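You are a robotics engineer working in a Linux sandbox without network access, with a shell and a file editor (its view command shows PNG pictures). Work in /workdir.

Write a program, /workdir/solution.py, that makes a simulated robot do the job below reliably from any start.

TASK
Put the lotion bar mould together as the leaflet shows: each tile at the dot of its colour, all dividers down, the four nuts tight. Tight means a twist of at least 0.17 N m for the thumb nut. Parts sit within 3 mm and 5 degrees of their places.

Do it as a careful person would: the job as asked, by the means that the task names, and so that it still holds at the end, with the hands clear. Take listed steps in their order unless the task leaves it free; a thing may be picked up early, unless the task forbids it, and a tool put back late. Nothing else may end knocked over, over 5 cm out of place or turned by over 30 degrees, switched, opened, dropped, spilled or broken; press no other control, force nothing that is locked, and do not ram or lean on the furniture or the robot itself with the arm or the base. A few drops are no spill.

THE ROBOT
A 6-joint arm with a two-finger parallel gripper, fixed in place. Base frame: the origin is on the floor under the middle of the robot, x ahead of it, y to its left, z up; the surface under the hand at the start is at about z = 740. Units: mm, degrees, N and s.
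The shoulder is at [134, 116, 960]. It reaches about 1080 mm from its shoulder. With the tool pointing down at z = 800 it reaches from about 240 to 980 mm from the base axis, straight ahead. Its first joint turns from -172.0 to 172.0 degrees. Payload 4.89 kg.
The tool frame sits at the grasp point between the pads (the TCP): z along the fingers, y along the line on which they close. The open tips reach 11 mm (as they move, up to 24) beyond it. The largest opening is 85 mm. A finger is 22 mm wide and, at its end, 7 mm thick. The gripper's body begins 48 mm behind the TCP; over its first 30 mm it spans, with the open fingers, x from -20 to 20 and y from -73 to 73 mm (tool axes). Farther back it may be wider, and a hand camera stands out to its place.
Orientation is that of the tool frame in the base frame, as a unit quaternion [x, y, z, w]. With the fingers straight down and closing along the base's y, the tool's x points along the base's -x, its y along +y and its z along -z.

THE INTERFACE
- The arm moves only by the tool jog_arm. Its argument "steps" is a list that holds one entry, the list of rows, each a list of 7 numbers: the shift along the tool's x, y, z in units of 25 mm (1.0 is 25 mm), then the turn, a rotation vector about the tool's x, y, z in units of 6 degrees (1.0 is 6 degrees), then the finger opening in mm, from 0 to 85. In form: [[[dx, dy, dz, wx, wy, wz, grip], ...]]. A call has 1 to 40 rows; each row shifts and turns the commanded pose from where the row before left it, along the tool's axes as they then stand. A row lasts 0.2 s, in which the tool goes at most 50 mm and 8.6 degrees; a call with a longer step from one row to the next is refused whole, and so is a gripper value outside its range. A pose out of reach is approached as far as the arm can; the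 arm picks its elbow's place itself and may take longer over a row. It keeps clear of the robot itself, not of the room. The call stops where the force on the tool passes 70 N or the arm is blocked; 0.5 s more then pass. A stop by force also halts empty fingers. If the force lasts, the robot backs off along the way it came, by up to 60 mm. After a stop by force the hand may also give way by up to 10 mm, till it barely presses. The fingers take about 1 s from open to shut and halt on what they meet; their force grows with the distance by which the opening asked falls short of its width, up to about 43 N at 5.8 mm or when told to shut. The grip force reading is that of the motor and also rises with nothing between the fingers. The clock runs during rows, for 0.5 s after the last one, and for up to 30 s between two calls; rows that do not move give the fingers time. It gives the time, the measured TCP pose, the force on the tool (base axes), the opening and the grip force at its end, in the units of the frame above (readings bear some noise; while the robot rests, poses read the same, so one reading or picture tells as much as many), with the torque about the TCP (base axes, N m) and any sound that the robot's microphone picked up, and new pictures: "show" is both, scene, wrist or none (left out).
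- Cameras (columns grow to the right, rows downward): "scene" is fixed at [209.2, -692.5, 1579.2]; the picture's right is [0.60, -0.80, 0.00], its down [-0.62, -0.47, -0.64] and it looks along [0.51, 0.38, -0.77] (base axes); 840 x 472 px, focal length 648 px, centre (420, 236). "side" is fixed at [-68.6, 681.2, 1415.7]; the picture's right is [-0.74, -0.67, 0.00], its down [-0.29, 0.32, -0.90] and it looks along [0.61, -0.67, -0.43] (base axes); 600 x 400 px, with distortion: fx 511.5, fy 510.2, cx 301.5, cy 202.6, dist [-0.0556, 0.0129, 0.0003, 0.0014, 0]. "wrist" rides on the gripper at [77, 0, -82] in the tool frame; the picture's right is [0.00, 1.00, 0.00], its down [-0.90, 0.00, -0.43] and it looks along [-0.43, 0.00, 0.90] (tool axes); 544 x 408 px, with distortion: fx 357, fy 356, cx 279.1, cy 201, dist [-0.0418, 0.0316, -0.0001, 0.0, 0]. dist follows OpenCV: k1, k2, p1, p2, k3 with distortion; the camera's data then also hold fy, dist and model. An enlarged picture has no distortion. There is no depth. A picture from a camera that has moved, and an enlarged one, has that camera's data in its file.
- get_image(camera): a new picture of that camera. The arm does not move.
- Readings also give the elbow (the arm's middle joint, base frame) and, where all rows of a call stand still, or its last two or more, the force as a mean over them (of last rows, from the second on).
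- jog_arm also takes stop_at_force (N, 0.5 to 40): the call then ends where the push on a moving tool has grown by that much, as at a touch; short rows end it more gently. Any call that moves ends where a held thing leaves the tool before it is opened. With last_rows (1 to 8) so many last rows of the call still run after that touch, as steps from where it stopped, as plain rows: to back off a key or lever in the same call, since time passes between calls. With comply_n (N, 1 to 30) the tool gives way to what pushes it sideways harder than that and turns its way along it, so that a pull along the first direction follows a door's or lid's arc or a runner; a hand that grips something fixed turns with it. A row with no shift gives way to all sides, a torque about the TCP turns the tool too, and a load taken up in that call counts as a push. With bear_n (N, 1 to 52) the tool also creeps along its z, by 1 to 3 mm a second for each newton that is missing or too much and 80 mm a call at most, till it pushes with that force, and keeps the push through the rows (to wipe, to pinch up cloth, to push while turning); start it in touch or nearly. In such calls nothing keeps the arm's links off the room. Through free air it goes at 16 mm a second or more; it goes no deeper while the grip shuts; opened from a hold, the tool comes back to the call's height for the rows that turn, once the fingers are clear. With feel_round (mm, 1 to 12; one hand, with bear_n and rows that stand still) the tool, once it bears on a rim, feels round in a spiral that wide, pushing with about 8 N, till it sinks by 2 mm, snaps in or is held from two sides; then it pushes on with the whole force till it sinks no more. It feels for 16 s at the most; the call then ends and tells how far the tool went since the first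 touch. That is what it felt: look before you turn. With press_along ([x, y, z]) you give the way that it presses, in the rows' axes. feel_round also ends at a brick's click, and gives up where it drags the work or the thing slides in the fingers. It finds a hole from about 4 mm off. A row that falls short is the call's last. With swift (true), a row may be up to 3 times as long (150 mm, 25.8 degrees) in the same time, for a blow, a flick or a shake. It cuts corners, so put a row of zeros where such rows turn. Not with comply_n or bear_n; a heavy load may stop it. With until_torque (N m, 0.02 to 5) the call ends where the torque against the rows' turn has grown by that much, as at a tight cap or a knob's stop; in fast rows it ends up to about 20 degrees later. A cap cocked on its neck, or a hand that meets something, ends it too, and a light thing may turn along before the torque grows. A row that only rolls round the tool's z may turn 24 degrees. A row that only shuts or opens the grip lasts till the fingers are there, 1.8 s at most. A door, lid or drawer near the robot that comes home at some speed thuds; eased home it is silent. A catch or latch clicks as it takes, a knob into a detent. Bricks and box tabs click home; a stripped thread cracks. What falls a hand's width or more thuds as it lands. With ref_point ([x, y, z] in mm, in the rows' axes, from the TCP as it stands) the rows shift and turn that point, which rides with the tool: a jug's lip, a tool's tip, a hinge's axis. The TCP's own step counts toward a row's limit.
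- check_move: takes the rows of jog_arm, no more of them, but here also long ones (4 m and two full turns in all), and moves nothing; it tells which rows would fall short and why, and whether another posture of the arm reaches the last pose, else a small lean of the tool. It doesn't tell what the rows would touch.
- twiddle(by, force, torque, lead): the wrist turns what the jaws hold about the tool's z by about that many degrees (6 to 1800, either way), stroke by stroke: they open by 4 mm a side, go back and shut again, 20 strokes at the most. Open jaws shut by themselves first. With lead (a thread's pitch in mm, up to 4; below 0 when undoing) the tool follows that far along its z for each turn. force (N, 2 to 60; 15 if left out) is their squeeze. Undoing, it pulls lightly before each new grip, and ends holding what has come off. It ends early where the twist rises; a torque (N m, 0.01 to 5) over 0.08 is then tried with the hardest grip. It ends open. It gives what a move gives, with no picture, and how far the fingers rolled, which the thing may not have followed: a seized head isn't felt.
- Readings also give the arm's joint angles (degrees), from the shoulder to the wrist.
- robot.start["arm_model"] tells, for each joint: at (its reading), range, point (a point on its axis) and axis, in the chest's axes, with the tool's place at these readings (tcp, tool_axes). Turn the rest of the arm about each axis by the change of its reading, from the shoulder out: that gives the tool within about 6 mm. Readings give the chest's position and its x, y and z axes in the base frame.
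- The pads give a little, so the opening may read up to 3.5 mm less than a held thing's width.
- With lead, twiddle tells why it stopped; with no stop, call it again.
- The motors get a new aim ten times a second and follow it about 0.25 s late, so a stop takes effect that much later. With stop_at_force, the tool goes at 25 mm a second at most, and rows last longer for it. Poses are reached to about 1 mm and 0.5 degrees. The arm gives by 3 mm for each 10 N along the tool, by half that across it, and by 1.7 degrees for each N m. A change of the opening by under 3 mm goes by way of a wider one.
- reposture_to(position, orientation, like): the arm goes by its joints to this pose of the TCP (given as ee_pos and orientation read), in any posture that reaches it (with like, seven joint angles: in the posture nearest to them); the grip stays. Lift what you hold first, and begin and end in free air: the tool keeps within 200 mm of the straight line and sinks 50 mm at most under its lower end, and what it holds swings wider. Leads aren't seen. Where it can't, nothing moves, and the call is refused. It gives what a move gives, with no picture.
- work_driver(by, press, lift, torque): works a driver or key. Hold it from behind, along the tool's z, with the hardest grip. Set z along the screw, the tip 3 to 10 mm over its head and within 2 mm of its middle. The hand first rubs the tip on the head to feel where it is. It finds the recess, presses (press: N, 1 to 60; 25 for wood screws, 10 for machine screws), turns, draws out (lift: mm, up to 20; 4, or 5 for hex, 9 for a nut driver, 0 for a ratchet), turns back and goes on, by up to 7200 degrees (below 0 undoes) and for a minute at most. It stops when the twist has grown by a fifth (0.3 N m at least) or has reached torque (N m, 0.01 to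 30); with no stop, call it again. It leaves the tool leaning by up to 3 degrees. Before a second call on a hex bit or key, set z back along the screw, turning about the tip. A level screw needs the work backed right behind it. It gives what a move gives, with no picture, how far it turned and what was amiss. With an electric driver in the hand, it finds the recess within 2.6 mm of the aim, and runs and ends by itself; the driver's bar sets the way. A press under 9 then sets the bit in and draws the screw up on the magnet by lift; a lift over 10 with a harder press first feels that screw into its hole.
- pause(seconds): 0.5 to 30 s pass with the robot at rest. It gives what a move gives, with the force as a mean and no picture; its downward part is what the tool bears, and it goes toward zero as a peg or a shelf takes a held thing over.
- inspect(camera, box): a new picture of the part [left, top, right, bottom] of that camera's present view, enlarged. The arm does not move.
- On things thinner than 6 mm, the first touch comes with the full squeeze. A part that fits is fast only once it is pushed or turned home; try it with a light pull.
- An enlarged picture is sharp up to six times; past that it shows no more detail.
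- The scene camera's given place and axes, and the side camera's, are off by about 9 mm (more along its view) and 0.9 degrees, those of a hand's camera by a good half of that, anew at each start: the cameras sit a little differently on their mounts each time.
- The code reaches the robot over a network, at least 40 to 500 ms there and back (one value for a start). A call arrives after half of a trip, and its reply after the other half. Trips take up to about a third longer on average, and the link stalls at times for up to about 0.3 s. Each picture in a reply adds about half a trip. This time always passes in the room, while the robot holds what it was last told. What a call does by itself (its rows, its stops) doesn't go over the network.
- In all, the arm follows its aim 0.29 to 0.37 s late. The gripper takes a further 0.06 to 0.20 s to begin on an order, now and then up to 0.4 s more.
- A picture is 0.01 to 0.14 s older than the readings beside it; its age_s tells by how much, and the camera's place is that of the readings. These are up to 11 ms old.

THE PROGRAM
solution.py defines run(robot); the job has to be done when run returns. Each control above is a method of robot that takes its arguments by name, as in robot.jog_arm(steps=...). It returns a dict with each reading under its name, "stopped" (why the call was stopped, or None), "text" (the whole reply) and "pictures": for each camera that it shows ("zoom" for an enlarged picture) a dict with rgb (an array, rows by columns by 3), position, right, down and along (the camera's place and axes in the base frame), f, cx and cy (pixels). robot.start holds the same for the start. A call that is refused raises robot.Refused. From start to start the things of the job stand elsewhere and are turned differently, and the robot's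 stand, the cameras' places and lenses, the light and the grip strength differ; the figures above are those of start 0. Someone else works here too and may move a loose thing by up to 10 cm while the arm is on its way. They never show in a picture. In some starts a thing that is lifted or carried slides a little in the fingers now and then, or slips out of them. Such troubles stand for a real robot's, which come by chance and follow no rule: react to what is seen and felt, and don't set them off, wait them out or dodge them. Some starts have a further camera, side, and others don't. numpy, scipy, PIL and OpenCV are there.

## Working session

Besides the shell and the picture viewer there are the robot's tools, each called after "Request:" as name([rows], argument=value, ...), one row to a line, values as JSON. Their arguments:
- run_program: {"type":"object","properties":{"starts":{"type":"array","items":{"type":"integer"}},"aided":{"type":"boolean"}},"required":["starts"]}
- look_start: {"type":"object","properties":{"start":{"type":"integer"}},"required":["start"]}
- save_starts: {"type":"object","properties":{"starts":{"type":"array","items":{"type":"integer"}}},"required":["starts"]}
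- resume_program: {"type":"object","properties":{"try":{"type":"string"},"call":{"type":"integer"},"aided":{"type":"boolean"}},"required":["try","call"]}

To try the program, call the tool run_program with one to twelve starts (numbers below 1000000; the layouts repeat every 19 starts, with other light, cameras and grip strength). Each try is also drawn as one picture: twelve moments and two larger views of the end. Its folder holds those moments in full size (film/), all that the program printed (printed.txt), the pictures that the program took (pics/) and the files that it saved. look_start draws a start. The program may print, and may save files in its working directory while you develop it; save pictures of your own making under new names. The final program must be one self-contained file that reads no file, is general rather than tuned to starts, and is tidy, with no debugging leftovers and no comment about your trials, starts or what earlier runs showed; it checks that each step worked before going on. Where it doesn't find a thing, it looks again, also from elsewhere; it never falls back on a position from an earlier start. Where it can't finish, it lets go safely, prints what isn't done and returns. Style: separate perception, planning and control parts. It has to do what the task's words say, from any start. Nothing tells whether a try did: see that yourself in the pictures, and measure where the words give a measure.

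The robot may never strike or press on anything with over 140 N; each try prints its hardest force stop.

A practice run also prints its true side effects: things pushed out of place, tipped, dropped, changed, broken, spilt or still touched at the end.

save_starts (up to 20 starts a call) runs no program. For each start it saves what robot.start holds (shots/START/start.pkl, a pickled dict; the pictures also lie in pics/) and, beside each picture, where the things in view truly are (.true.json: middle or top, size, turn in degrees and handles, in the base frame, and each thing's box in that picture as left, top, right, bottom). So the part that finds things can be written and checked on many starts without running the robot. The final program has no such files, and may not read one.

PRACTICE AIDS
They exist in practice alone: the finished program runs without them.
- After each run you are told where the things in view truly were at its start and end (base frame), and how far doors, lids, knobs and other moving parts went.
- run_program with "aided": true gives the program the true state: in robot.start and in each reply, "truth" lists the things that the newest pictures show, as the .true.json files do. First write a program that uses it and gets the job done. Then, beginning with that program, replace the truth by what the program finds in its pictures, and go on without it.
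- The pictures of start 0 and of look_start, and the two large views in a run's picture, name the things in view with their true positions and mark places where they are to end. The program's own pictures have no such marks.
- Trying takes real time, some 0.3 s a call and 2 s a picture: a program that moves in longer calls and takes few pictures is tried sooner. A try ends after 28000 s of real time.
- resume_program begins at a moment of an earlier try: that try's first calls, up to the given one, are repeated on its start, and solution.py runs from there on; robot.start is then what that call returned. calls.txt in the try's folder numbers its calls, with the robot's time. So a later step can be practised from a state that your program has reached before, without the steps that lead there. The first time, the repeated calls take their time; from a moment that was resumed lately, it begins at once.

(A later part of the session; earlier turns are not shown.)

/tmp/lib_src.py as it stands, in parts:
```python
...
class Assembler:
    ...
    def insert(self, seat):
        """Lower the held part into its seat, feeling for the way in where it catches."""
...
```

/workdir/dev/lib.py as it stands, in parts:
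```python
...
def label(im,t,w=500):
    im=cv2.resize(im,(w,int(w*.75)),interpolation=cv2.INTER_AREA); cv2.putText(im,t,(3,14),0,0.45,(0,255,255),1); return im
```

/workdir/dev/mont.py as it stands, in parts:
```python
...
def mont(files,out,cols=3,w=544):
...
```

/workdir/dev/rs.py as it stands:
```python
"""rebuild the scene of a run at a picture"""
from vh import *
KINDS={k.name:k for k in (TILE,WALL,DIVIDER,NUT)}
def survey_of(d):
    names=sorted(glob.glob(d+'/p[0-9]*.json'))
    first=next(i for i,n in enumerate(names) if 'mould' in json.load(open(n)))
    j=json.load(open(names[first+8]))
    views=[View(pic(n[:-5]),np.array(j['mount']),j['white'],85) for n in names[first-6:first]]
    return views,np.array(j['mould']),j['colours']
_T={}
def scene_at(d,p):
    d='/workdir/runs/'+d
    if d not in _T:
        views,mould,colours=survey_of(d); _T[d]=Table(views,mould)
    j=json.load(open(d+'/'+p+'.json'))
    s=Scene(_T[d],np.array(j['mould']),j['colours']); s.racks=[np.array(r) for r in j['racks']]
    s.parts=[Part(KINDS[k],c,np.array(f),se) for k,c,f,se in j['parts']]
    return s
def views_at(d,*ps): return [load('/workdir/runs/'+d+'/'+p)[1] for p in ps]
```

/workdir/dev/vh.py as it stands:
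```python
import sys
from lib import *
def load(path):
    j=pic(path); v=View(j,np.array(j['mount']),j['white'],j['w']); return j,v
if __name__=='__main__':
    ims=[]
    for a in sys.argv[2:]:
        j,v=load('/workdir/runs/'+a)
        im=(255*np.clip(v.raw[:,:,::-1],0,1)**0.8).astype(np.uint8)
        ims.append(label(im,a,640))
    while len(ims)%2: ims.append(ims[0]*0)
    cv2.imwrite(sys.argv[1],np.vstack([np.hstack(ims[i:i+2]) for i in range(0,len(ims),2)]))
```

Request:
run_program(starts=[1,2,3,4,5,6,7,8,9,10,14,16], aided=true)

```text
start 1: the program ran to its end; ended at 934 s after 392 calls; force stops 0; side effects: none; picture: runs/016_start1/film.png
truly, at the start (base frame, mm): mould base middle [583.0, -298.0, 766.0], turned -90.0 degrees; purple stamp tile middle [533.0, -503.0, 754.0], turned -90.0 degrees; yellow stamp tile middle [533.0, -578.0, 754.0], turned -90.0 degrees; blue stamp tile middle [533.0, -653.0, 754.0], turned -90.0 degrees; green stamp tile middle [608.0, -538.0, 754.0], turned -90.0 degrees; pink stamp tile middle [608.0, -618.0, 754.0], turned -90.0 degrees; grooved wall middle [623.0, -92.0, 765.0], turned 0.0 degrees; grooved wall middle [623.0, -27.0, 765.0], turned 0.0 degrees; divider plate middle [698.0, -483.0, 772.0], turned -90.0 degrees; divider plate middle [698.0, -521.0, 772.0], turned -90.0 degrees; divider plate middle [698.0, -559.0, 772.0], turned -90.0 degrees; divider plate middle [698.0, -597.0, 772.0], turned -90.0 degrees; divider plate middle [698.0, -635.0, 772.0], turned -90.0 degrees; divider plate middle [698.0, -673.0, 772.0], turned -90.0 degrees; thumb nut middle [345.0, -143.0, 753.0], turned -159.0 degrees; thumb nut middle [593.0, 52.0, 762.0], turned 180.0 degrees
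truly, at the end (base frame, mm): mould base middle [583.0, -298.0, 766.0], turned -90.0 degrees; purple stamp tile middle [583.0, -335.0, 753.0], turned -90.0 degrees; yellow stamp tile middle [533.0, -578.0, 754.0], turned -90.0 degrees; blue stamp tile middle [584.0, -372.0, 753.0], turned -90.0 degrees; green stamp tile middle [423.0, -217.0, 745.0], turned 150.0 degrees; pink stamp tile middle [608.0, -618.0, 754.0], turned -90.0 degrees; grooved wall middle [623.0, -92.0, 765.0], turned 0.0 degrees; grooved wall middle [623.0, -27.0, 765.0], turned 0.0 degrees; divider plate middle [698.0, -483.0, 772.0], turned -90.0 degrees; divider plate middle [698.0, -521.0, 772.0], turned -90.0 degrees; divider plate middle [698.0, -559.0, 772.0], turned -90.0 degrees; divider plate middle [698.0, -597.0, 772.0], turned -90.0 degrees; divider plate middle [698.0, -635.0, 772.0], turned -90.0 degrees; divider plate middle [698.0, -673.0, 772.0], turned -90.0 degrees; thumb nut middle [345.0, -143.0, 753.0], turned -159.0 degrees; thumb nut middle [593.0, 52.0, 762.0], turned 180.0 degrees
While fitting the purple tile: chaos.
While fitting the green tile: chaos.
While fitting the green tile: it does not go in.
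While fitting the green tile: it does not go in.
While fitting the green tile: it does not go in.
While fitting the green tile: it does not go in.
While fitting the green tile: it does not go in.
While fitting the green tile: it does not go in.
Stopped: fitting the green tile failed 7 times.
Not fitted: green tile, pink tile, yellow tile, far wall, near wall, divider 1, divider 2, divider 3, divider 4, divider 5, divider 6, nut 1, nut 2, nut 3, nut 4.

start 2: the program ran to its end; ended at 2257 s after 775 calls; force stops 0; side effects: none; picture: runs/016_start2/film.png
truly, at the start (base frame, mm): mould base middle [583.0, -198.0, 766.0], turned -90.0 degrees; purple stamp tile middle [533.0, -403.0, 754.0], turned -90.0 degrees; yellow stamp tile middle [533.0, -478.0, 754.0], turned -90.0 degrees; blue stamp tile middle [533.0, -553.0, 754.0], turned -90.0 degrees; green stamp tile middle [608.0, -438.0, 754.0], turned -90.0 degrees; pink stamp tile middle [608.0, -518.0, 754.0], turned -90.0 degrees; grooved wall middle [616.0, 0.0, 765.0], turned 1.0 degrees; grooved wall middle [615.0, 65.0, 765.0], turned 1.0 degrees; divider plate middle [698.0, -383.0, 772.0], turned -90.0 degrees; divider plate middle [698.0, -421.0, 772.0], turned -90.0 degrees; divider plate middle [698.0, -459.0, 772.0], turned -90.0 degrees; divider plate middle [698.0, -497.0, 772.0], turned -90.0 degrees; divider plate middle [698.0, -535.0, 772.0], turned -90.0 degrees; divider plate middle [698.0, -573.0, 772.0], turned -90.0 degrees; thumb nut middle [524.0, 142.0, 762.0], turned -179.0 degrees; thumb nut middle [584.0, 143.0, 762.0], turned -179.0 degrees
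truly, at the end (base frame, mm): mould base middle [582.0, -199.0, 766.0], turned -90.0 degrees; purple stamp tile middle [582.0, -237.0, 753.0], turned -90.0 degrees; yellow stamp tile middle [582.0, -125.0, 753.0], turned -91.0 degrees; blue stamp tile middle [582.0, -274.0, 753.0], turned -90.0 degrees; green stamp tile middle [582.0, -199.0, 753.0], turned -91.0 degrees; pink stamp tile middle [582.0, -162.0, 753.0], turned -91.0 degrees; grooved wall middle [620.0, -200.0, 764.0], turned 90.0 degrees; grooved wall middle [543.0, -199.0, 764.0], turned -90.0 degrees; divider plate middle [583.0, -292.0, 771.0], turned -91.0 degrees; divider plate middle [581.0, -255.0, 771.0], turned 89.0 degrees; divider plate middle [582.0, -218.0, 771.0], turned -91.0 degrees; divider plate middle [583.0, -181.0, 771.0], turned -91.0 degrees; divider plate middle [581.0, -144.0, 771.0], turned -91.0 degrees; divider plate middle [582.0, -106.0, 771.0], turned -91.0 degrees; thumb nut middle [543.0, -308.0, 794.0], turned -93.0 degrees; thumb nut middle [621.0, -90.0, 794.0], turned 153.0 degrees
While fitting the green tile: chaos.
While fitting the divider 2: chaos.
While fitting the divider 4: chaos.
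While fitting the nut 1: chaos.
While fitting the nut 3: chaos.
While fitting the nut 4: a move ended early: stopped in row 12: the held thing left the tool; the commanded pose is now the measured one.
While fitting the nut 4: a move ended early: stopped in row 2: the held thing left the tool; the commanded pose is now the measured one.
The mould is assembled.

start 3: the program ran to its end; ended at 3090 s after 1019 calls; force stops 0; side effects: none; picture: runs/016_start3/film.png
truly, at the start (base frame, mm): mould base middle [683.0, -198.0, 766.0], turned -90.0 degrees; purple stamp tile middle [629.0, -421.0, 754.0], turned -91.0 degrees; yellow stamp tile middle [628.0, -496.0, 754.0], turned -91.0 degrees; blue stamp tile middle [627.0, -571.0, 754.0], turned -91.0 degrees; green stamp tile middle [703.0, -457.0, 754.0], turned -91.0 degrees; pink stamp tile middle [709.0, -581.0, 754.0], turned -78.0 degrees; grooved wall middle [817.0, -169.0, 756.0], turned 90.0 degrees; grooved wall middle [723.0, 78.0, 765.0], turned 2.0 degrees; divider plate middle [794.0, -403.0, 772.0], turned -91.0 degrees; divider plate middle [793.0, -441.0, 772.0], turned -91.0 degrees; divider plate middle [793.0, -479.0, 772.0], turned -91.0 degrees; divider plate middle [792.0, -517.0, 772.0], turned -91.0 degrees; divider plate middle [792.0, -555.0, 772.0], turned -91.0 degrees; divider plate middle [791.0, -593.0, 772.0], turned -91.0 degrees; thumb nut middle [631.0, 154.0, 762.0], turned -178.0 degrees; thumb nut middle [691.0, 156.0, 762.0], turned -178.0 degrees
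truly, at the end (base frame, mm): mould base middle [704.0, -207.0, 766.0], turned -107.0 degrees; purple stamp tile middle [693.0, -243.0, 753.0], turned -107.0 degrees; yellow stamp tile middle [726.0, -136.0, 753.0], turned -107.0 degrees; blue stamp tile middle [682.0, -278.0, 753.0], turned -105.0 degrees; green stamp tile middle [704.0, -208.0, 753.0], turned -107.0 degrees; pink stamp tile middle [715.0, -172.0, 753.0], turned -107.0 degrees; grooved wall middle [483.0, -120.0, 756.0], turned 90.0 degrees; grooved wall middle [645.0, -185.0, 768.0], turned -87.0 degrees; divider plate middle [794.0, -403.0, 772.0], turned -91.0 degrees; divider plate middle [793.0, -441.0, 772.0], turned -91.0 degrees; divider plate middle [793.0, -479.0, 772.0], turned -91.0 degrees; divider plate middle [792.0, -517.0, 772.0], turned -91.0 degrees; divider plate middle [792.0, -555.0, 772.0], turned -91.0 degrees; divider plate middle [791.0, -593.0, 772.0], turned -91.0 degrees; thumb nut middle [631.0, 154.0, 762.0], turned -178.0 degrees; thumb nut middle [691.0, 156.0, 762.0], turned -178.0 degrees
While fitting the blue tile: chaos.
While fitting the yellow tile: it is no longer where it was seen.
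While fitting the yellow tile: a move ended early: stopped in row 7: the held thing left the tool; the commanded pose is now the measured one.
While fitting the yellow tile: a move ended early: stopped in row 29: the held thing left the tool; the commanded pose is now the measured one.
While fitting the near wall: chaos.
While fitting the near wall: it does not sit right.
While fitting the near wall: it does not go in.
While fitting the near wall: it does not sit right.
While fitting the far wall: there is no way to take hold of it.
While fitting the far wall: it does not go in.
While fitting the far wall: it does not go in.
While fitting the far wall: it does not go in.
While fitting the far wall: it does not go in.
While fitting the far wall: it does not go in.
While fitting the far wall: it does not go in.
Stopped: fitting the far wall failed 7 times.
Not fitted: far wall, divider 1, divider 2, divider 3, divider 4, divider 5, divider 6, nut 1, nut 2, nut 3, nut 4.

start 4: the program ran to its end; ended at 1210 s after 487 calls; force stops 0; side effects: none; picture: runs/016_start4/film.png
truly, at the start (base frame, mm): mould base middle [583.0, -298.0, 766.0], turned -90.0 degrees; purple stamp tile middle [535.0, -504.0, 754.0], turned -92.0 degrees; yellow stamp tile middle [533.0, -579.0, 754.0], turned -92.0 degrees; blue stamp tile middle [531.0, -654.0, 754.0], turned -92.0 degrees; green stamp tile middle [609.0, -542.0, 754.0], turned -92.0 degrees; pink stamp tile middle [648.0, -718.0, 751.0], turned 101.0 degrees; grooved wall middle [623.0, -92.0, 765.0], turned 0.0 degrees; grooved wall middle [623.0, -27.0, 765.0], turned 0.0 degrees; divider plate middle [701.0, -489.0, 772.0], turned -92.0 degrees; divider plate middle [700.0, -527.0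, 772.0], turned -92.0 degrees; divider plate middle [698.0, -565.0, 772.0], turned -92.0 degrees; divider plate middle [697.0, -603.0, 772.0], turned -92.0 degrees; divider plate middle [696.0, -641.0, 772.0], turned -92.0 degrees; divider plate middle [695.0, -679.0, 772.0], turned -92.0 degrees; thumb nut middle [436.0, -22.0, 753.0], turned 94.0 degrees; thumb nut middle [593.0, 52.0, 762.0], turned 180.0 degrees
truly, at the end (base frame, mm): mould base middle [583.0, -298.0, 766.0], turned -90.0 degrees; purple stamp tile middle [583.0, -335.0, 753.0], turned -90.0 degrees; yellow stamp tile middle [422.0, -219.0, 745.0], turned 150.0 degrees; blue stamp tile middle [583.0, -373.0, 753.0], turned -90.0 degrees; green stamp tile middle [583.0, -299.0, 753.0], turned -90.0 degrees; pink stamp tile middle [583.0, -262.0, 753.0], turned 90.0 degrees; grooved wall middle [623.0, -92.0, 765.0], turned 0.0 degrees; grooved wall middle [623.0, -27.0, 765.0], turned 0.0 degrees; divider plate middle [701.0, -489.0, 772.0], turned -92.0 degrees; divider plate middle [700.0, -527.0, 772.0], turned -92.0 degrees; divider plate middle [698.0, -565.0, 772.0], turned -92.0 degrees; divider plate middle [697.0, -603.0, 772.0], turned -92.0 degrees; divider plate middle [696.0, -641.0, 772.0], turned -92.0 degrees; divider plate middle [695.0, -679.0, 772.0], turned -92.0 degrees; thumb nut middle [436.0, -22.0, 753.0], turned 94.0 degrees; thumb nut middle [593.0, 52.0, 762.0], turned 180.0 degrees
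While fitting the blue tile: chaos.
While fitting the green tile: a move ended early: stopped in row 8: the held thing left the tool; the commanded pose is now the measured one.
While fitting the pink tile: chaos.
While fitting the yellow tile: chaos.
While fitting the yellow tile: it does not go in.
While fitting the yellow tile: it does not go in.
While fitting the yellow tile: it does not go in.
While fitting the yellow tile: it does not go in.
While fitting the yellow tile: it does not go in.
While fitting the yellow tile: it does not go in.
Stopped: fitting the yellow tile failed 7 times.
Not fitted: yellow tile, far wall, near wall, divider 1, divider 2, divider 3, divider 4, divider 5, divider 6, nut 1, nut 2, nut 3, nut 4.

start 5: the program ran to its end; ended at 1062 s after 424 calls; force stops 0; side effects: none; picture: runs/016_start5/film.png
truly, at the start (base frame, mm): mould base middle [583.0, -198.0, 766.0], turned -90.0 degrees; purple stamp tile middle [517.0, -452.0, 754.0], turned -83.0 degrees; yellow stamp tile middle [527.0, -527.0, 754.0], turned -83.0 degrees; blue stamp tile middle [537.0, -601.0, 754.0], turned -83.0 degrees; green stamp tile middle [596.0, -477.0, 754.0], turned -83.0 degrees; pink stamp tile middle [606.0, -557.0, 754.0], turned -83.0 degrees; grooved wall middle [713.0, -185.0, 756.0], turned 83.0 degrees; grooved wall middle [775.0, 204.0, 750.0], turned 114.0 degrees; divider plate middle [678.0, -411.0, 772.0], turned -83.0 degrees; divider plate middle [683.0, -449.0, 772.0], turned -83.0 degrees; divider plate middle [688.0, -487.0, 772.0], turned -83.0 degrees; divider plate middle [693.0, -524.0, 772.0], turned -83.0 degrees; divider plate middle [698.0, -562.0, 772.0], turned -83.0 degrees; divider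 plate middle [703.0, -600.0, 772.0], turned -83.0 degrees; thumb nut middle [521.0, 151.0, 762.0], turned -180.0 degrees; thumb nut middle [581.0, 151.0, 762.0], turned -180.0 degrees
truly, at the end (base frame, mm): mould base middle [583.0, -198.0, 766.0], turned -90.0 degrees; purple stamp tile middle [583.0, -235.0, 753.0], turned -90.0 degrees; yellow stamp tile middle [423.0, -158.0, 745.0], turned 0.0 degrees; blue stamp tile middle [583.0, -272.0, 753.0], turned -91.0 degrees; green stamp tile middle [583.0, -198.0, 753.0], turned -90.0 degrees; pink stamp tile middle [583.0, -161.0, 753.0], turned -90.0 degrees; grooved wall middle [713.0, -185.0, 756.0], turned 83.0 degrees; grooved wall middle [775.0, 204.0, 750.0], turned 114.0 degrees; divider plate middle [678.0, -411.0, 772.0], turned -83.0 degrees; divider plate middle [683.0, -449.0, 772.0], turned -83.0 degrees; divider plate middle [688.0, -487.0, 772.0], turned -83.0 degrees; divider plate middle [693.0, -524.0, 772.0], turned -83.0 degrees; divider plate middle [698.0, -562.0, 772.0], turned -83.0 degrees; divider plate middle [703.0, -600.0, 772.0], turned -83.0 degrees; thumb nut middle [521.0, 151.0, 762.0], turned -180.0 degrees; thumb nut middle [581.0, 151.0, 762.0], turned -180.0 degrees
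While fitting the yellow tile: chaos.
While fitting the yellow tile: it does not go in.
While fitting the yellow tile: it does not go in.
While fitting the yellow tile: it does not go in.
While fitting the yellow tile: it does not go in.
While fitting the yellow tile: it does not go in.
While fitting the yellow tile: it does not go in.
Stopped: fitting the yellow tile failed 7 times.
Not fitted: yellow tile, far wall, near wall, divider 1, divider 2, divider 3, divider 4, divider 5, divider 6, nut 1, nut 2, nut 3, nut 4.

start 6: the program ran to its end; ended at 752 s after 342 calls; force stops 0; side effects: none; picture: runs/016_start6/film.png
truly, at the start (base frame, mm): mould base middle [683.0, -198.0, 766.0], turned -90.0 degrees; purple stamp tile middle [632.0, -427.0, 754.0], turned -91.0 degrees; yellow stamp tile middle [630.0, -502.0, 754.0], turned -91.0 degrees; blue stamp tile middle [628.0, -577.0, 754.0], turned -91.0 degrees; green stamp tile middle [706.0, -464.0, 754.0], turned -91.0 degrees; pink stamp tile middle [704.0, -544.0, 754.0], turned -91.0 degrees; grooved wall middle [811.0, -127.0, 762.0], turned -86.0 degrees; grooved wall middle [723.0, 73.0, 765.0], turned 0.0 degrees; divider plate middle [797.0, -411.0, 772.0], turned -91.0 degrees; divider plate middle [796.0, -449.0, 772.0], turned -91.0 degrees; divider plate middle [795.0, -487.0, 772.0], turned -91.0 degrees; divider plate middle [794.0, -525.0, 772.0], turned -91.0 degrees; divider plate middle [793.0, -563.0, 772.0], turned -91.0 degrees; divider plate middle [792.0, -601.0, 772.0], turned -91.0 degrees; thumb nut middle [633.0, 152.0, 762.0], turned -180.0 degrees; thumb nut middle [693.0, 152.0, 762.0], turned -180.0 degrees
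truly, at the end (base frame, mm): mould base middle [683.0, -198.0, 766.0], turned -90.0 degrees; purple stamp tile middle [482.0, -158.0, 745.0], turned 150.0 degrees; yellow stamp tile middle [630.0, -502.0, 754.0], turned -91.0 degrees; blue stamp tile middle [683.0, -272.0, 753.0], turned -90.0 degrees; green stamp tile middle [706.0, -464.0, 754.0], turned -91.0 degrees; pink stamp tile middle [704.0, -544.0, 754.0], turned -91.0 degrees; grooved wall middle [811.0, -127.0, 762.0], turned -86.0 degrees; grooved wall middle [723.0, 73.0, 765.0], turned 0.0 degrees; divider plate middle [797.0, -411.0, 772.0], turned -91.0 degrees; divider plate middle [796.0, -449.0, 772.0], turned -91.0 degrees; divider plate middle [795.0, -487.0, 772.0], turned -91.0 degrees; divider plate middle [794.0, -525.0, 772.0], turned -91.0 degrees; divider plate middle [793.0, -563.0, 772.0], turned -91.0 degrees; divider plate middle [792.0, -601.0, 772.0], turned -91.0 degrees; thumb nut middle [633.0, 152.0, 762.0], turned -180.0 degrees; thumb nut middle [693.0, 152.0, 762.0], turned -180.0 degrees
While fitting the purple tile: chaos.
While fitting the purple tile: a move ended early: stopped in row 17: the held thing left the tool; the commanded pose is now the measured one.
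While fitting the purple tile: it does not go in.
While fitting the purple tile: it does not go in.
While fitting the purple tile: no purple tile was found.
While fitting the purple tile: a move ended early: stopped in row 18: the held thing left the tool; the commanded pose is now the measured one.
While fitting the purple tile: it does not go in.
Stopped: fitting the purple tile failed 7 times.
Not fitted: purple tile, green tile, pink tile, yellow tile, far wall, near wall, divider 1, divider 2, divider 3, divider 4, divider 5, divider 6, nut 1, nut 2, nut 3, nut 4.

start 7: the program ran to its end; ended at 2408 s after 824 calls; force stops 0; side effects: none; picture: runs/016_start7/film.png
truly, at the start (base frame, mm): mould base middle [583.0, -198.0, 766.0], turned -90.0 degrees; purple stamp tile middle [523.0, -424.0, 754.0], turned -89.0 degrees; yellow stamp tile middle [524.0, -499.0, 754.0], turned -89.0 degrees; blue stamp tile middle [525.0, -574.0, 754.0], turned -89.0 degrees; green stamp tile middle [599.0, -458.0, 754.0], turned -89.0 degrees; pink stamp tile middle [603.0, -608.0, 754.0], turned -125.0 degrees; grooved wall middle [623.0, 8.0, 765.0], turned 0.0 degrees; grooved wall middle [623.0, 73.0, 765.0], turned 0.0 degrees; divider plate middle [688.0, -402.0, 772.0], turned -89.0 degrees; divider plate middle [688.0, -440.0, 772.0], turned -89.0 degrees; divider plate middle [689.0, -478.0, 772.0], turned -89.0 degrees; divider plate middle [689.0, -516.0, 772.0], turned -89.0 degrees; divider plate middle [690.0, -554.0, 772.0], turned -89.0 degrees; divider plate middle [690.0, -592.0, 772.0], turned -89.0 degrees; thumb nut middle [533.0, 152.0, 762.0], turned 180.0 degrees; thumb nut middle [593.0, 152.0, 762.0], turned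 180.0 degrees
truly, at the end (base frame, mm): mould base middle [583.0, -198.0, 766.0], turned -90.0 degrees; purple stamp tile middle [582.0, -235.0, 753.0], turned -90.0 degrees; yellow stamp tile middle [583.0, -124.0, 753.0], turned -89.0 degrees; blue stamp tile middle [582.0, -272.0, 753.0], turned -91.0 degrees; green stamp tile middle [583.0, -198.0, 753.0], turned -90.0 degrees; pink stamp tile middle [583.0, -161.0, 753.0], turned -90.0 degrees; grooved wall middle [621.0, -198.0, 764.0], turned 90.0 degrees; grooved wall middle [544.0, -199.0, 764.0], turned -90.0 degrees; divider plate middle [582.0, -254.0, 771.0], turned -90.0 degrees; divider plate middle [583.0, -291.0, 771.0], turned -90.0 degrees; divider plate middle [583.0, -106.0, 771.0], turned 91.0 degrees; divider plate middle [583.0, -216.0, 771.0], turned -89.0 degrees; divider plate middle [581.0, -179.0, 771.0], turned -89.0 degrees; divider plate middle [583.0, -143.0, 771.0], turned -89.0 degrees; thumb nut middle [544.0, -307.0, 794.0], turned 72.0 degrees; thumb nut middle [622.0, -307.0, 794.0], turned 164.0 degrees
While fitting the blue tile: chaos.
While fitting the blue tile: it has shifted too far in the fingers.
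While fitting the purple tile: chaos.
While fitting the divider 1: chaos.
While fitting the divider 3: chaos.
While fitting the divider 5: chaos.
While fitting the divider 6: it is no longer where it was seen.
The mould is assembled.

start 8: the program ran to its end; ended at 906 s after 417 calls; force stops 0; side effects: none; picture: runs/016_start8/film.png
truly, at the start (base frame, mm): mould base middle [583.0, -98.0, 766.0], turned -90.0 degrees; purple stamp tile middle [526.0, -303.0, 754.0], turned -91.0 degrees; yellow stamp tile middle [525.0, -378.0, 754.0], turned -91.0 degrees; blue stamp tile middle [524.0, -453.0, 754.0], turned -91.0 degrees; green stamp tile middle [601.0, -339.0, 754.0], turned -91.0 degrees; pink stamp tile middle [604.0, -446.0, 754.0], turned -65.0 degrees; grooved wall middle [620.0, 98.0, 765.0], turned 3.0 degrees; grooved wall middle [757.0, 170.0, 765.0], turned 176.0 degrees; divider plate middle [692.0, -285.0, 772.0], turned -91.0 degrees; divider plate middle [691.0, -323.0, 772.0], turned -91.0 degrees; divider plate middle [690.0, -361.0, 772.0], turned -91.0 degrees; divider plate middle [690.0, -399.0, 772.0], turned -91.0 degrees; divider plate middle [689.0, -437.0, 772.0], turned -91.0 degrees; divider plate middle [689.0, -475.0, 772.0], turned -91.0 degrees; thumb nut middle [417.0, 177.0, 753.0], turned 125.0 degrees; thumb nut middle [583.0, 240.0, 762.0], turned -177.0 degrees
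truly, at the end (base frame, mm): mould base middle [583.0, -98.0, 766.0], turned -90.0 degrees; purple stamp tile middle [424.0, -98.0, 755.0], turned 56.0 degrees; yellow stamp tile middle [525.0, -378.0, 754.0], turned -91.0 degrees; blue stamp tile middle [583.0, -172.0, 753.0], turned -90.0 degrees; green stamp tile middle [601.0, -339.0, 754.0], turned -91.0 degrees; pink stamp tile middle [604.0, -446.0, 754.0], turned -65.0 degrees; grooved wall middle [620.0, 98.0, 765.0], turned 3.0 degrees; grooved wall middle [757.0, 170.0, 765.0], turned 176.0 degrees; divider plate middle [692.0, -285.0, 772.0], turned -91.0 degrees; divider plate middle [691.0, -323.0, 772.0], turned -91.0 degrees; divider plate middle [690.0, -361.0, 772.0], turned -91.0 degrees; divider plate middle [690.0, -399.0, 772.0], turned -91.0 degrees; divider plate middle [689.0, -437.0, 772.0], turned -91.0 degrees; divider plate middle [689.0, -475.0, 772.0], turned -91.0 degrees; thumb nut middle [417.0, 177.0, 753.0], turned 125.0 degrees; thumb nut middle [583.0, 240.0, 762.0], turned -177.0 degrees
While fitting the blue tile: it is no longer where it was seen.
While fitting the purple tile: chaos.
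While fitting the purple tile: it does not go in.
While fitting the purple tile: there is no way to take hold of it.
While fitting the purple tile: there is no way to take hold of it.
While fitting the purple tile: there is no way to take hold of it.
While fitting the purple tile: there is no way to take hold of it.
While fitting the purple tile: there is no way to take hold of it.
Stopped: fitting the purple tile failed 7 times.
Not fitted: purple tile, green tile, pink tile, yellow tile, far wall, near wall, divider 1, divider 2, divider 3, divider 4, divider 5, divider 6, nut 1, nut 2, nut 3, nut 4.

start 9: the program ran to its end; ended at 2384 s after 878 calls; force stops 0; side effects: none; picture: runs/016_start9/film.png
truly, at the start (base frame, mm): mould base middle [583.0, -198.0, 766.0], turned -90.0 degrees; purple stamp tile middle [528.0, -389.0, 754.0], turned -95.0 degrees; yellow stamp tile middle [522.0, -464.0, 754.0], turned -95.0 degrees; blue stamp tile middle [516.0, -539.0, 754.0], turned -95.0 degrees; green stamp tile middle [600.0, -430.0, 754.0], turned -95.0 degrees; pink stamp tile middle [589.0, -575.0, 754.0], turned -164.0 degrees; grooved wall middle [623.0, 8.0, 765.0], turned 0.0 degrees; grooved wall middle [623.0, 73.0, 765.0], turned 0.0 degrees; divider plate middle [694.0, -383.0, 772.0], turned -95.0 degrees; divider plate middle [691.0, -420.0, 772.0], turned -95.0 degrees; divider plate middle [688.0, -458.0, 772.0], turned -95.0 degrees; divider plate middle [685.0, -496.0, 772.0], turned -95.0 degrees; divider plate middle [682.0, -534.0, 772.0], turned -95.0 degrees; divider plate middle [679.0, -572.0, 772.0], turned -95.0 degrees; thumb nut middle [533.0, 152.0, 762.0], turned 180.0 degrees; thumb nut middle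 [593.0, 152.0, 762.0], turned 180.0 degrees
truly, at the end (base frame, mm): mould base middle [583.0, -198.0, 766.0], turned -90.0 degrees; purple stamp tile middle [583.0, -235.0, 753.0], turned -90.0 degrees; yellow stamp tile middle [583.0, -124.0, 753.0], turned -90.0 degrees; blue stamp tile middle [583.0, -272.0, 753.0], turned -90.0 degrees; green stamp tile middle [583.0, -198.0, 753.0], turned -90.0 degrees; pink stamp tile middle [584.0, -161.0, 753.0], turned 90.0 degrees; grooved wall middle [622.0, -198.0, 764.0], turned 90.0 degrees; grooved wall middle [545.0, -198.0, 764.0], turned -90.0 degrees; divider plate middle [582.0, -291.0, 771.0], turned -90.0 degrees; divider plate middle [583.0, -254.0, 771.0], turned -90.0 degrees; divider plate middle [583.0, -217.0, 771.0], turned -90.0 degrees; divider plate middle [583.0, -106.0, 771.0], turned 90.0 degrees; divider plate middle [583.0, -180.0, 771.0], turned -90.0 degrees; divider plate middle [582.0, -142.0, 771.0], turned -90.0 degrees; thumb nut middle [622.0, -89.0, 794.0], turned 162.0 degrees; thumb nut middle [622.0, -307.0, 794.0], turned 160.0 degrees
While fitting the pink tile: chaos.
While fitting the yellow tile: it is no longer where it was seen.
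While fitting the near wall: chaos.
While fitting the divider 4: chaos.
While fitting the nut 3: chaos.
While fitting the nut 4: chaos.
While fitting the nut 4: there is no way to take hold of it.
While fitting the nut 4: there is no way to take hold of it.
While fitting the nut 4: there is no way to take hold of it.
While fitting the nut 4: there is no way to take hold of it.
While fitting the nut 4: there is no way to take hold of it.
While fitting the nut 4: there is no way to take hold of it.
Stopped: fitting the nut 4 failed 7 times.
Not fitted: nut 4.

start 10: the program ran to its end; ended at 1268 s after 510 calls; force stops 0; side effects: none; picture: runs/016_start10/film.png
truly, at the start (base frame, mm): mould base middle [583.0, -198.0, 766.0], turned -90.0 degrees; purple stamp tile middle [518.0, -421.0, 754.0], turned -85.0 degrees; yellow stamp tile middle [524.0, -496.0, 754.0], turned -85.0 degrees; blue stamp tile middle [531.0, -571.0, 754.0], turned -85.0 degrees; green stamp tile middle [595.0, -450.0, 754.0], turned -85.0 degrees; pink stamp tile middle [607.0, -594.0, 754.0], turned -153.0 degrees; grooved wall middle [623.0, 8.0, 765.0], turned 0.0 degrees; grooved wall middle [623.0, 73.0, 765.0], turned 0.0 degrees; divider plate middle [680.0, -387.0, 772.0], turned -85.0 degrees; divider plate middle [684.0, -425.0, 772.0], turned -85.0 degrees; divider plate middle [687.0, -463.0, 772.0], turned -85.0 degrees; divider plate middle [690.0, -501.0, 772.0], turned -85.0 degrees; divider plate middle [694.0, -538.0, 772.0], turned -85.0 degrees; divider plate middle [697.0, -576.0, 772.0], turned -85.0 degrees; thumb nut middle [380.0, 6.0, 753.0], turned 78.0 degrees; thumb nut middle [593.0, 152.0, 762.0], turned -180.0 degrees
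truly, at the end (base frame, mm): mould base middle [583.0, -198.0, 766.0], turned -90.0 degrees; purple stamp tile middle [584.0, -235.0, 753.0], turned -90.0 degrees; yellow stamp tile middle [422.0, -159.0, 745.0], turned -30.0 degrees; blue stamp tile middle [583.0, -272.0, 753.0], turned -90.0 degrees; green stamp tile middle [583.0, -198.0, 753.0], turned -90.0 degrees; pink stamp tile middle [583.0, -161.0, 753.0], turned -90.0 degrees; grooved wall middle [623.0, 8.0, 765.0], turned 0.0 degrees; grooved wall middle [623.0, 73.0, 765.0], turned 0.0 degrees; divider plate middle [680.0, -387.0, 772.0], turned -85.0 degrees; divider plate middle [684.0, -425.0, 772.0], turned -85.0 degrees; divider plate middle [687.0, -463.0, 772.0], turned -85.0 degrees; divider plate middle [690.0, -501.0, 772.0], turned -85.0 degrees; divider plate middle [694.0, -538.0, 772.0], turned -85.0 degrees; divider plate middle [697.0, -576.0, 772.0], turned -85.0 degrees; thumb nut middle [380.0, 6.0, 753.0], turned 78.0 degrees; thumb nut middle [593.0, 152.0, 762.0], turned -180.0 degrees
While fitting the blue tile: chaos.
While fitting the pink tile: chaos.
While fitting the pink tile: it is no longer where it was seen.
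While fitting the yellow tile: chaos.
While fitting the yellow tile: it does not go in.
While fitting the yellow tile: it does not go in.
While fitting the yellow tile: it does not go in.
While fitting the yellow tile: it does not go in.
While fitting the yellow tile: it does not go in.
While fitting the yellow tile: it does not go in.
Stopped: fitting the yellow tile failed 7 times.
Not fitted: yellow tile, far wall, near wall, divider 1, divider 2, divider 3, divider 4, divider 5, divider 6, nut 1, nut 2, nut 3, nut 4.

start 14: the program ran to its end; ended at 2273 s after 781 calls; force stops 0; side effects: none; picture: runs/016_start14/film.png
truly, at the start (base frame, mm): mould base middle [683.0, -248.0, 766.0], turned -90.0 degrees; purple stamp tile middle [637.0, -465.0, 754.0], turned -95.0 degrees; yellow stamp tile middle [630.0, -540.0, 754.0], turned -95.0 degrees; blue stamp tile middle [623.0, -615.0, 754.0], turned -95.0 degrees; green stamp tile middle [708.0, -507.0, 754.0], turned -95.0 degrees; pink stamp tile middle [698.0, -655.0, 754.0], turned 82.0 degrees; grooved wall middle [723.0, -41.0, 765.0], turned 0.0 degrees; grooved wall middle [967.0, 163.0, 756.0], turned -123.0 degrees; divider plate middle [803.0, -460.0, 772.0], turned -95.0 degrees; divider plate middle [799.0, -498.0, 772.0], turned -95.0 degrees; divider plate middle [796.0, -536.0, 772.0], turned -95.0 degrees; divider plate middle [792.0, -574.0, 772.0], turned -95.0 degrees; divider plate middle [789.0, -612.0, 772.0], turned -95.0 degrees; divider plate middle [786.0, -650.0, 772.0], turned -95.0 degrees; thumb nut middle [633.0, 103.0, 762.0], turned -180.0 degrees; thumb nut middle [693.0, 103.0, 762.0], turned -180.0 degrees
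truly, at the end (base frame, mm): mould base middle [682.0, -248.0, 766.0], turned -90.0 degrees; purple stamp tile middle [682.0, -285.0, 753.0], turned -90.0 degrees; yellow stamp tile middle [683.0, -173.0, 753.0], turned -90.0 degrees; blue stamp tile middle [682.0, -322.0, 753.0], turned -90.0 degrees; green stamp tile middle [682.0, -248.0, 753.0], turned -90.0 degrees; pink stamp tile middle [682.0, -211.0, 753.0], turned 90.0 degrees; grooved wall middle [721.0, -247.0, 764.0], turned 90.0 degrees; grooved wall middle [644.0, -247.0, 764.0], turned -90.0 degrees; divider plate middle [683.0, -340.0, 771.0], turned -90.0 degrees; divider plate middle [683.0, -303.0, 771.0], turned -90.0 degrees; divider plate middle [682.0, -266.0, 771.0], turned -90.0 degrees; divider plate middle [682.0, -229.0, 771.0], turned -90.0 degrees; divider plate middle [683.0, -192.0, 771.0], turned -90.0 degrees; divider plate middle [682.0, -155.0, 771.0], turned -90.0 degrees; thumb nut middle [643.0, -357.0, 794.0], turned 160.0 degrees; thumb nut middle [721.0, -357.0, 794.0], turned 160.0 degrees
While fitting the green tile: chaos.
While fitting the pink tile: chaos.
While fitting the near wall: chaos.
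While fitting the divider 2: chaos.
While fitting the divider 5: chaos.
While fitting the nut 3: chaos.
While fitting the nut 4: chaos.
While fitting the nut 4: it has shifted too far in the fingers.
The mould is assembled.

start 16: the program ran to its end; ended at 3373 s after 1215 calls; force stops 0; side effects: none; picture: runs/016_start16/film.png
truly, at the start (base frame, mm): mould base middle [683.0, -148.0, 766.0], turned -90.0 degrees; purple stamp tile middle [630.0, -363.0, 754.0], turned -87.0 degrees; yellow stamp tile middle [472.0, -365.0, 745.0], turned 18.0 degrees; blue stamp tile middle [638.0, -513.0, 754.0], turned -87.0 degrees; green stamp tile middle [706.0, -394.0, 754.0], turned -87.0 degrees; pink stamp tile middle [711.0, -474.0, 754.0], turned -87.0 degrees; grooved wall middle [720.0, 59.0, 765.0], turned 4.0 degrees; grooved wall middle [890.0, 138.0, 763.0], turned -12.0 degrees; divider plate middle [793.0, -334.0, 772.0], turned -87.0 degrees; divider plate middle [795.0, -372.0, 772.0], turned -87.0 degrees; divider plate middle [797.0, -410.0, 772.0], turned -87.0 degrees; divider plate middle [800.0, -448.0, 772.0], turned -87.0 degrees; divider plate middle [802.0, -486.0, 772.0], turned -87.0 degrees; divider plate middle [804.0, -524.0, 772.0], turned -87.0 degrees; thumb nut middle [620.0, 196.0, 762.0], turned -176.0 degrees; thumb nut middle [680.0, 200.0, 762.0], turned -176.0 degrees
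truly, at the end (base frame, mm): mould base middle [542.0, -107.0, 766.0], turned -79.0 degrees; purple stamp tile middle [549.0, -144.0, 753.0], turned -80.0 degrees; yellow stamp tile middle [528.0, -35.0, 753.0], turned -80.0 degrees; blue stamp tile middle [555.0, -180.0, 753.0], turned -80.0 degrees; green stamp tile middle [541.0, -107.0, 753.0], turned -80.0 degrees; pink stamp tile middle [535.0, -71.0, 753.0], turned -80.0 degrees; grooved wall middle [504.0, -114.0, 764.0], turned -79.0 degrees; grooved wall middle [579.0, -101.0, 764.0], turned -79.0 degrees; divider plate middle [558.0, -199.0, 771.0], turned -80.0 degrees; divider plate middle [552.0, -162.0, 771.0], turned -80.0 degrees; divider plate middle [545.0, -126.0, 771.0], turned -80.0 degrees; divider plate middle [538.0, -90.0, 771.0], turned -80.0 degrees; divider plate middle [531.0, -53.0, 771.0], turned -80.0 degrees; divider plate middle [524.0, -17.0, 771.0], turned -80.0 degrees; thumb nut middle [560.0, 7.0, 794.0], turned 154.0 degrees; thumb nut middle [554.0, -143.0, 772.0], turned 110.0 degrees
While fitting the blue tile: chaos.
While fitting the green tile: chaos.
While fitting the pink tile: chaos.
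While fitting the far wall: chaos.
While fitting the near wall: chaos.
While fitting the near wall: it does not go in.
While fitting the near wall: it does not sit right.
While fitting the divider 1: the fingers did not shut on it as planned.
While fitting the divider 4: chaos.
While fitting the nut 1: chaos.
While fitting the nut 1: there is no way to take hold of it.
While fitting the nut 2: chaos.
While fitting the nut 4: there is no way to take hold of it.
While fitting the nut 4: there is no way to take hold of it.
While fitting the nut 4: there is no way to take hold of it.
While fitting the nut 4: there is no way to take hold of it.
While fitting the nut 4: there is no way to take hold of it.
While fitting the nut 4: there is no way to take hold of it.
While fitting the nut 4: there is no way to take hold of it.
Stopped: fitting the nut 4 failed 7 times.
Not fitted: nut 4.
```

```bash
cd /workdir/runs; for s in 1 4 5 6 8 10; do echo "=== $s"; awk '/CHAOS/{n=NR} {a[NR]=$0} END{for(i=n;i<n+62;i++) print a[i]}' 016_start$s/log.txt | grep -v '    jog' | cut -c1-170 | head -34; done
```

```text
=== 1
CHAOS drop at [ 581. -300.  836.] tilt 5
!! chaos
    p035 bias [-0.24 -0.38 -0.3 ]
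    p036 bias [-0.31 -0.08 -0.37]
  stamp 0.11
found green [ 586. -268.  765.] ('tile', array([ 585., -268.,  758.]), 0.96)
== fitting the green tile 1
    p037 bias [-0.16 -0.31 -0.  ]
    p038 bias [-0.61 -0.17 -0.27]
  stamp 0.35
  review True green [ 585.1 -268.4  757.9] ('tile', array([ 585. , -268.2,  758.1]), array([8.9, 0. ])) 0.96
  pick [ 585.  -268.2  758.1] w 54.0 72.0 [ 0.   0.  18.1] lean 9 to [ 583. -298.  754.]
    p039 bias [-0.73 -0.28 -0.52]
  before [ 0.14 -0.27 -0.01] [ 0.   -0.    0.28] 0.94
    p040 bias [-0.6  -0.66 -0.55]
  in hand firm [-0.67 -0.08 -0.04] [ 0.05  0.02 -0.06] 0.72
  in hand slid [-1.47  0.23  0.95] [ 0.15 -0.74 -0.23] 0.82
  track 3 0 [ 0.22 -0.05] 0 [0.01 0.01]
  left 5.29 [-0.09 -0.29]
  left 5.09 [-0.19  1.91]
  left 5.09 [0.01 2.21]
  left 4.89 [0.81 3.41]
  left 4.99 [0.81 3.41]
    p041 bias [-0.39 -0.49  0.06]
  in hand firm [-0.11  0.    0.04] [ 0.04 -0.02 -0.06] 0.86
  in hand slid [-0.9   0.29  1.09] [ 0.12 -0.83 -0.2 ] 0.94
  track 2 0 [ 0.01 -0.09] 0 [0.01 0.08]
  left 5.66 [-0.18 -0.24]
  left 5.76 [2.62 0.16]
  left 5.76 [2.52 0.06]
  left 5.76 [2.52 0.16]
  left 5.86 [2.62 0.16]
=== 4
CHAOS drop at [ 582. -225.  831.] tilt 24
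!! chaos
    p057 bias [ 0.13 -1.17 -0.19]
    p058 bias [-0.24 -0.63 -0.43]
  stamp 0.28
  stamp -0.12
  tumbled 0.6 0.93
found yellow [ 597. -240.  765.] ('tile', array([ 595., -240.,  762.]), 0.93)
== fitting the yellow tile 1
    p059 bias [ 0.09 -1.07 -0.28]
    p060 bias [-0.33 -1.01 -0.62]
  stamp 0.08
  review True yellow [ 595.2 -240.4  761.6] ('tile', array([ 595.3, -240.6,  761.6]), array([34.2,  0. ])) 0.87
  pick [ 595.3 -240.6  761.6] w 54.0 72.0 [-3.  -0.  18.1] lean 34 to [ 583. -225.  753.]
    p061 bias [-0.12 -1.06 -0.14]
  before [ 0.37  0.16 -0.05] [0.   0.   0.01] 0.85
    p062 bias [-0.04 -1.17 -0.61]
  in hand firm [ 0.21 -0.04  0.13] [-0.01  0.13  0.03] 0.77
  in hand slid [-0.82  0.21  1.7 ] [-0.09 -0.24  0.15] 0.94
  track 1 0 [0.28 0.01] 0 [0. 0.]
  left 3.88 [-0.34  0.42]
  left 3.78 [-0.34  3.62]
  left 3.88 [-0.24  3.62]
  left 3.68 [0.26 3.42]
  left 3.78 [0.36 3.42]
    p063 bias [-0.08 -1.11 -0.38]
  in hand firm [-0.03  0.14  0.04] [-0.02  0.01  0.02] 0.95
  in hand slid [-0.21  0.1   0.28] [-0.03 -0.19  0.05] 0.94
  track 1 0 [ 0.13 -0.03] 0 [0. 0.]
  left 3.87 [ 0.03 -0.12]
  left 3.97 [0.23 2.78]
  left 4.07 [0.53 2.78]
  left 3.97 [0.63 2.98]
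  left 4.07 [0.73 2.88]
=== 5
CHAOS drop at [ 558. -306.  850.] tilt 17
!! chaos
    p042 bias [-0.21 -1.23 -0.17]
    p043 bias [-0.24 -1.24 -0.5 ]
  stamp -0.02
found yellow [ 570. -263.  765.] ('tile', array([ 569., -264.,  765.]), 0.92)
== fitting the yellow tile 1
    p044 bias [-0.11 -1.01  0.08]
    p045 bias [-0.56 -1.29 -0.06]
  stamp 0.23
  review True yellow [ 568.9 -264.1  765. ] ('tile', array([ 568.3, -263.9,  765.1]), array([0.3, 0. ])) 0.96
  pick [ 568.3 -263.9  765.1] w 54.0 72.0 [-0.   0.  18.1] lean 0 to [ 583. -125.  754.]
    p046 bias [-0.33 -0.8  -0.25]
  before [-0.19  0.09 -0.04] [-0.   0.  -0.2] 0.93
    p047 bias [-0.39 -0.99 -0.12]
  in hand firm [-0.19  0.02  0.07] [-0.02  0.29  0.04] 0.81
  in hand slid [-0.7  -0.19  0.93] [-0.09  0.8   0.11] 0.96
  track 1 0 [-0.26  0.55] 0 [0. 0.]
  left 4.85 [-0.09 -0.5 ]
  left 4.85 [ 2.61 -0.9 ]
  left 4.85 [ 2.91 -1.3 ]
  left 4.85 [ 3.11 -1.4 ]
  left 4.75 [ 3.01 -1.4 ]
    p048 bias [-0.54 -1.29  0.13]
  in hand firm [-0.06 -0.05  0.02] [-0.03  0.11  0.04] 0.96
  in hand slid [-0.44 -0.05  0.71] [-0.03 -1.74  0.05] 0.96
  track 1 0 [-0.13 -0.2 ] 0 [0. 0.]
  left 5.0 [-0.17 -0.4 ]
  left 4.8 [ 2.63 -0.2 ]
  left 4.9 [ 2.73 -0.5 ]
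  left 4.8 [ 2.63 -1.  ]
  left 4.9 [ 2.73 -1.1 ]
=== 6
CHAOS drop at [ 651. -246.  832.] tilt 24
!! chaos
    p024 bias [1.49 0.6  0.18]
    p025 bias [ 0.92  0.86 -0.31]
  stamp 0.06
found purple [ 628. -187.  765.] ('tile', array([ 627., -187.,  753.]), 0.89)
== fitting the purple tile 1
    p026 bias [ 1.38  0.41 -0.04]
    p027 bias [ 0.82  0.38 -0.28]
  stamp 0.06
  review True purple [ 627.4 -186.8  753.3] ('tile', array([ 627.2, -186.9,  753.3]), array([0., 2.])) 0.94
  pick [ 627.2 -186.9  753.3] w 54.0 72.0 [ 14.3   0.  -18.5] lean 45 to [ 484. -157.  755.]
    p028 bias [ 1.14  1.04 -0.01]
  before [0.41 0.95 0.08] [0.   0.   0.15] 0.91
!! a move ended early: stopped in row 17: the held thing left the tool; the commanded pose is now the measured one
    p029 bias [ 1.23  0.89 -0.11]
    p030 bias [ 0.62  0.78 -0.28]
  stamp 0.03
found purple [ 533. -137.  765.] ('tile', array([ 532., -136.,  745.]), 0.93)
== fitting the purple tile 2
    p031 bias [ 1.11  0.45 -0.3 ]
    p032 bias [ 0.83  0.66 -0.35]
  stamp 0.08
  review True purple [ 532.5 -136.1  745.2] ('tile', array([ 532.6, -136.3,  745.2]), array([0., 0.])) 0.92
  pick [ 532.6 -136.3  745.2] w 54.0 72.0 [ 0.   0.  18.1] lean 0 to [ 684. -234.  753.]
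    p033 bias [ 0.77  0.78 -0.56]
  before [ 0.11 -0.19 -0.  ] [-0.   -0.   -0.37] 0.95
    p034 bias [ 0.64  0.84 -0.42]
  in hand firm [ 0.04 -0.04  0.1 ] [-0.01 -0.09  0.  ] 0.93
  in hand slid [-0.47  0.    0.74] [-0.02 -0.7   0.04] 0.96
  track 3 0 [-0.37 -0.36] 0 [0.03 0.06]
  left 5.0 [-0.27 -0.34]
  left 4.9 [2.43 0.16]
=== 8
CHAOS drop at [ 584. -135.  804.] tilt 10
!! chaos
    p029 bias [ 1.1   0.14 -0.33]
    p030 bias [ 1.19  0.34 -0.14]
  stamp 0.07
found purple [585. -88. 765.] ('tile', array([585., -89., 757.]), 0.88)
== fitting the purple tile 1
    p031 bias [ 1.18 -0.2  -0.18]
    p032 bias [ 1.13  0.3  -0.42]
  stamp 0.24
  review True purple [585.  -88.7 757.2] ('tile', array([584.3, -89.1, 757. ]), array([12.7,  0. ])) 0.74
  pick [584.3 -89.1 757. ] w 54.0 72.0 [ 0.   0.  18.1] lean 13 to [ 584. -135.  754.]
    p033 bias [ 0.72 -0.26 -0.3 ]
  before [-0.07 -0.15  0.01] [-0.    0.    0.28] 0.98
    p034 bias [ 0.87  0.15 -0.26]
  in hand firm [ 0.02 -0.02  0.05] [-0.05 -0.21  0.07] 0.83
  in hand slid [-0.2  -0.01  0.34] [-0.09 -0.63  0.13] 0.85
  track 3 0 [-0.    0.25] 0 [0.01 0.06]
  left 4.65 [0.1  0.51]
  left 4.65 [3.   0.01]
  left 4.65 [ 2.8  -0.19]
  left 4.65 [ 3.   -0.49]
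  left 4.65 [ 3.   -0.49]
    p035 bias [ 0.78 -0.13 -0.27]
  in hand firm [-0.06 -0.    0.05] [-0.03 -0.13  0.04] 0.83
  in hand slid [-0.22 -0.    0.26] [-0.05 -0.4   0.08] 0.84
  track 3 0 [-0.04 -0.24] 0 [0.04 0.03]
  left 4.6 [-0.27  0.05]
  left 4.6 [ 2.83 -0.15]
  left 4.6 [ 2.73 -0.25]
  left 4.5 [ 3.13 -0.45]
  left 4.6 [ 3.13 -0.45]
!! it does not go in
=== 10
CHAOS drop at [ 583. -125.  804.] tilt 12
!! chaos
    p057 bias [-0.48 -0.55 -0.03]
    p058 bias [-0.72 -0.7  -0.46]
  stamp 0.14
found yellow [585. -81. 765.] ('tile', array([585., -82., 753.]), 0.94)
== fitting the yellow tile 1
    p059 bias [-0.48 -0.77 -0.36]
    p060 bias [-0.77 -0.39 -0.36]
  review False brown [636.1   7.3 765.3] ('wall', array([622.9,   7.6, 765.3]), array([0., 0.])) 0.83
  stamp 1.02
  review True yellow [584.9 -82.1 753.4] ('tile', array([584.4, -81.7, 753.4]), array([0., 0.])) 0.89
  pick [584.4 -81.7 753.4] w 30.6 48.6 [-0.   0.  21.3] lean 0 to [ 422. -159.  745.]
    p061 bias [-0.93 -0.71 -0.53]
  before [ 0.14 -0.18 -0.01] [ 0.    0.   -0.09] 0.93
    p062 bias [-0.88 -0.49 -0.27]
  in hand firm [0.3  0.14 0.08] [ 0.01 -0.   -0.  ] 0.92
  in hand slid [0.07 0.14 0.51] [ 0.03 -0.52  0.03] 0.92
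    p063 bias [-0.49 -0.27 -0.52]
    p064 bias [-0.81 -0.77 -0.56]
  stamp 0.14
  review True yellow [ 422.7 -159.5  745.6] ('tile', array([ 425.1, -158.1,  745.2]), array([0., 0.])) 0.93
  pick [ 425.1 -158.1  745.2] w 54.0 72.0 [-0.   0.  18.1] lean 0 to [ 582. -124.  753.]
    p065 bias [-0.59 -0.54 -0.17]
  before [ 0.15  0.18 -0.01] [-0.    0.   -0.36] 0.97
    p066 bias [-0.81 -0.76 -0.37]
  in hand firm [ 0.09  0.18 -0.03] [ 0.01 -0.43 -0.  ] 0.88
  in hand slid [-0.14  0.22  0.21] [ 0.01 -1.03  0.01] 0.91
  track 1 0 [ 0.03 -0.53] 0 [0. 0.]
  left 4.71 [ 0.13 -0.18]
  left 4.41 [-0.17  3.02]
```

```bash
cd /workdir/dev; export OMP_NUM_THREADS=1; cat > /tmp/t4.py <<'EOF'
import sys; sys.path.insert(0,'/workdir/dev')
from rs import *
ims=[]
for d,ps in (('016_start1',('p035','p037','p038')),('016_start5',('p044','p045','p047')),('016_start6',('p027','p031','p032')),('016_start10',('p060','p063','p064')),('016_start8',('p031','p032','p034')),('016_start4',('p059','p060','p062'))):
    for p in ps:
        j,v=load(f'/workdir/runs/{d}/{p}'); im=(255*np.clip(v.raw[:,:,::-1],0,1)).astype(np.uint8)
        ims.append(label(im[60:300,110:430],d+' '+p,330))
    print([t for t in j['truth'] if 'tile' in t['name']][:1])
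mont(ims,'/tmp/m1.png',6,330)
EOF
python3 /tmp/t4.py | cut -c1-500
```

```text
[{'name': 'purple stamp tile', 'centre': [583.0, -335.0, 753.0], 'size': [31.0, 54.0, 11.0], 'yaw': -90.0, 'tilt': 0, 'foot_top_z': [748.0, 759.0]}]
[{'name': 'purple stamp tile', 'centre': [583.0, -235.0, 753.0], 'size': [31.0, 54.0, 11.0], 'yaw': -90.0, 'tilt': 0, 'foot_top_z': [748.0, 759.0]}]
[{'name': 'purple stamp tile', 'centre': [532.0, -137.0, 745.0], 'size': [31.0, 54.0, 11.0], 'yaw': -44.0, 'tilt': 180, 'foot_top_z': [740.0, 751.0]}]
[{'name': 'purple stamp tile', 'centre': [583.0, -235.0, 753.0], 'size': [31.0, 54.0, 11.0], 'yaw': -90.0, 'tilt': 0, 'foot_top_z': [748.0, 759.0]}]
[{'name': 'purple stamp tile', 'centre': [583.0, -135.0, 777.0], 'size': [31.0, 54.0, 11.0], 'yaw': 90.0, 'tilt': 180, 'foot_top_z': [771.0, 783.0]}]
[{'name': 'purple stamp tile', 'centre': [583.0, -335.0, 753.0], 'size': [31.0, 54.0, 11.0], 'yaw': -90.0, 'tilt': 0, 'foot_top_z': [748.0, 759.0]}]
```

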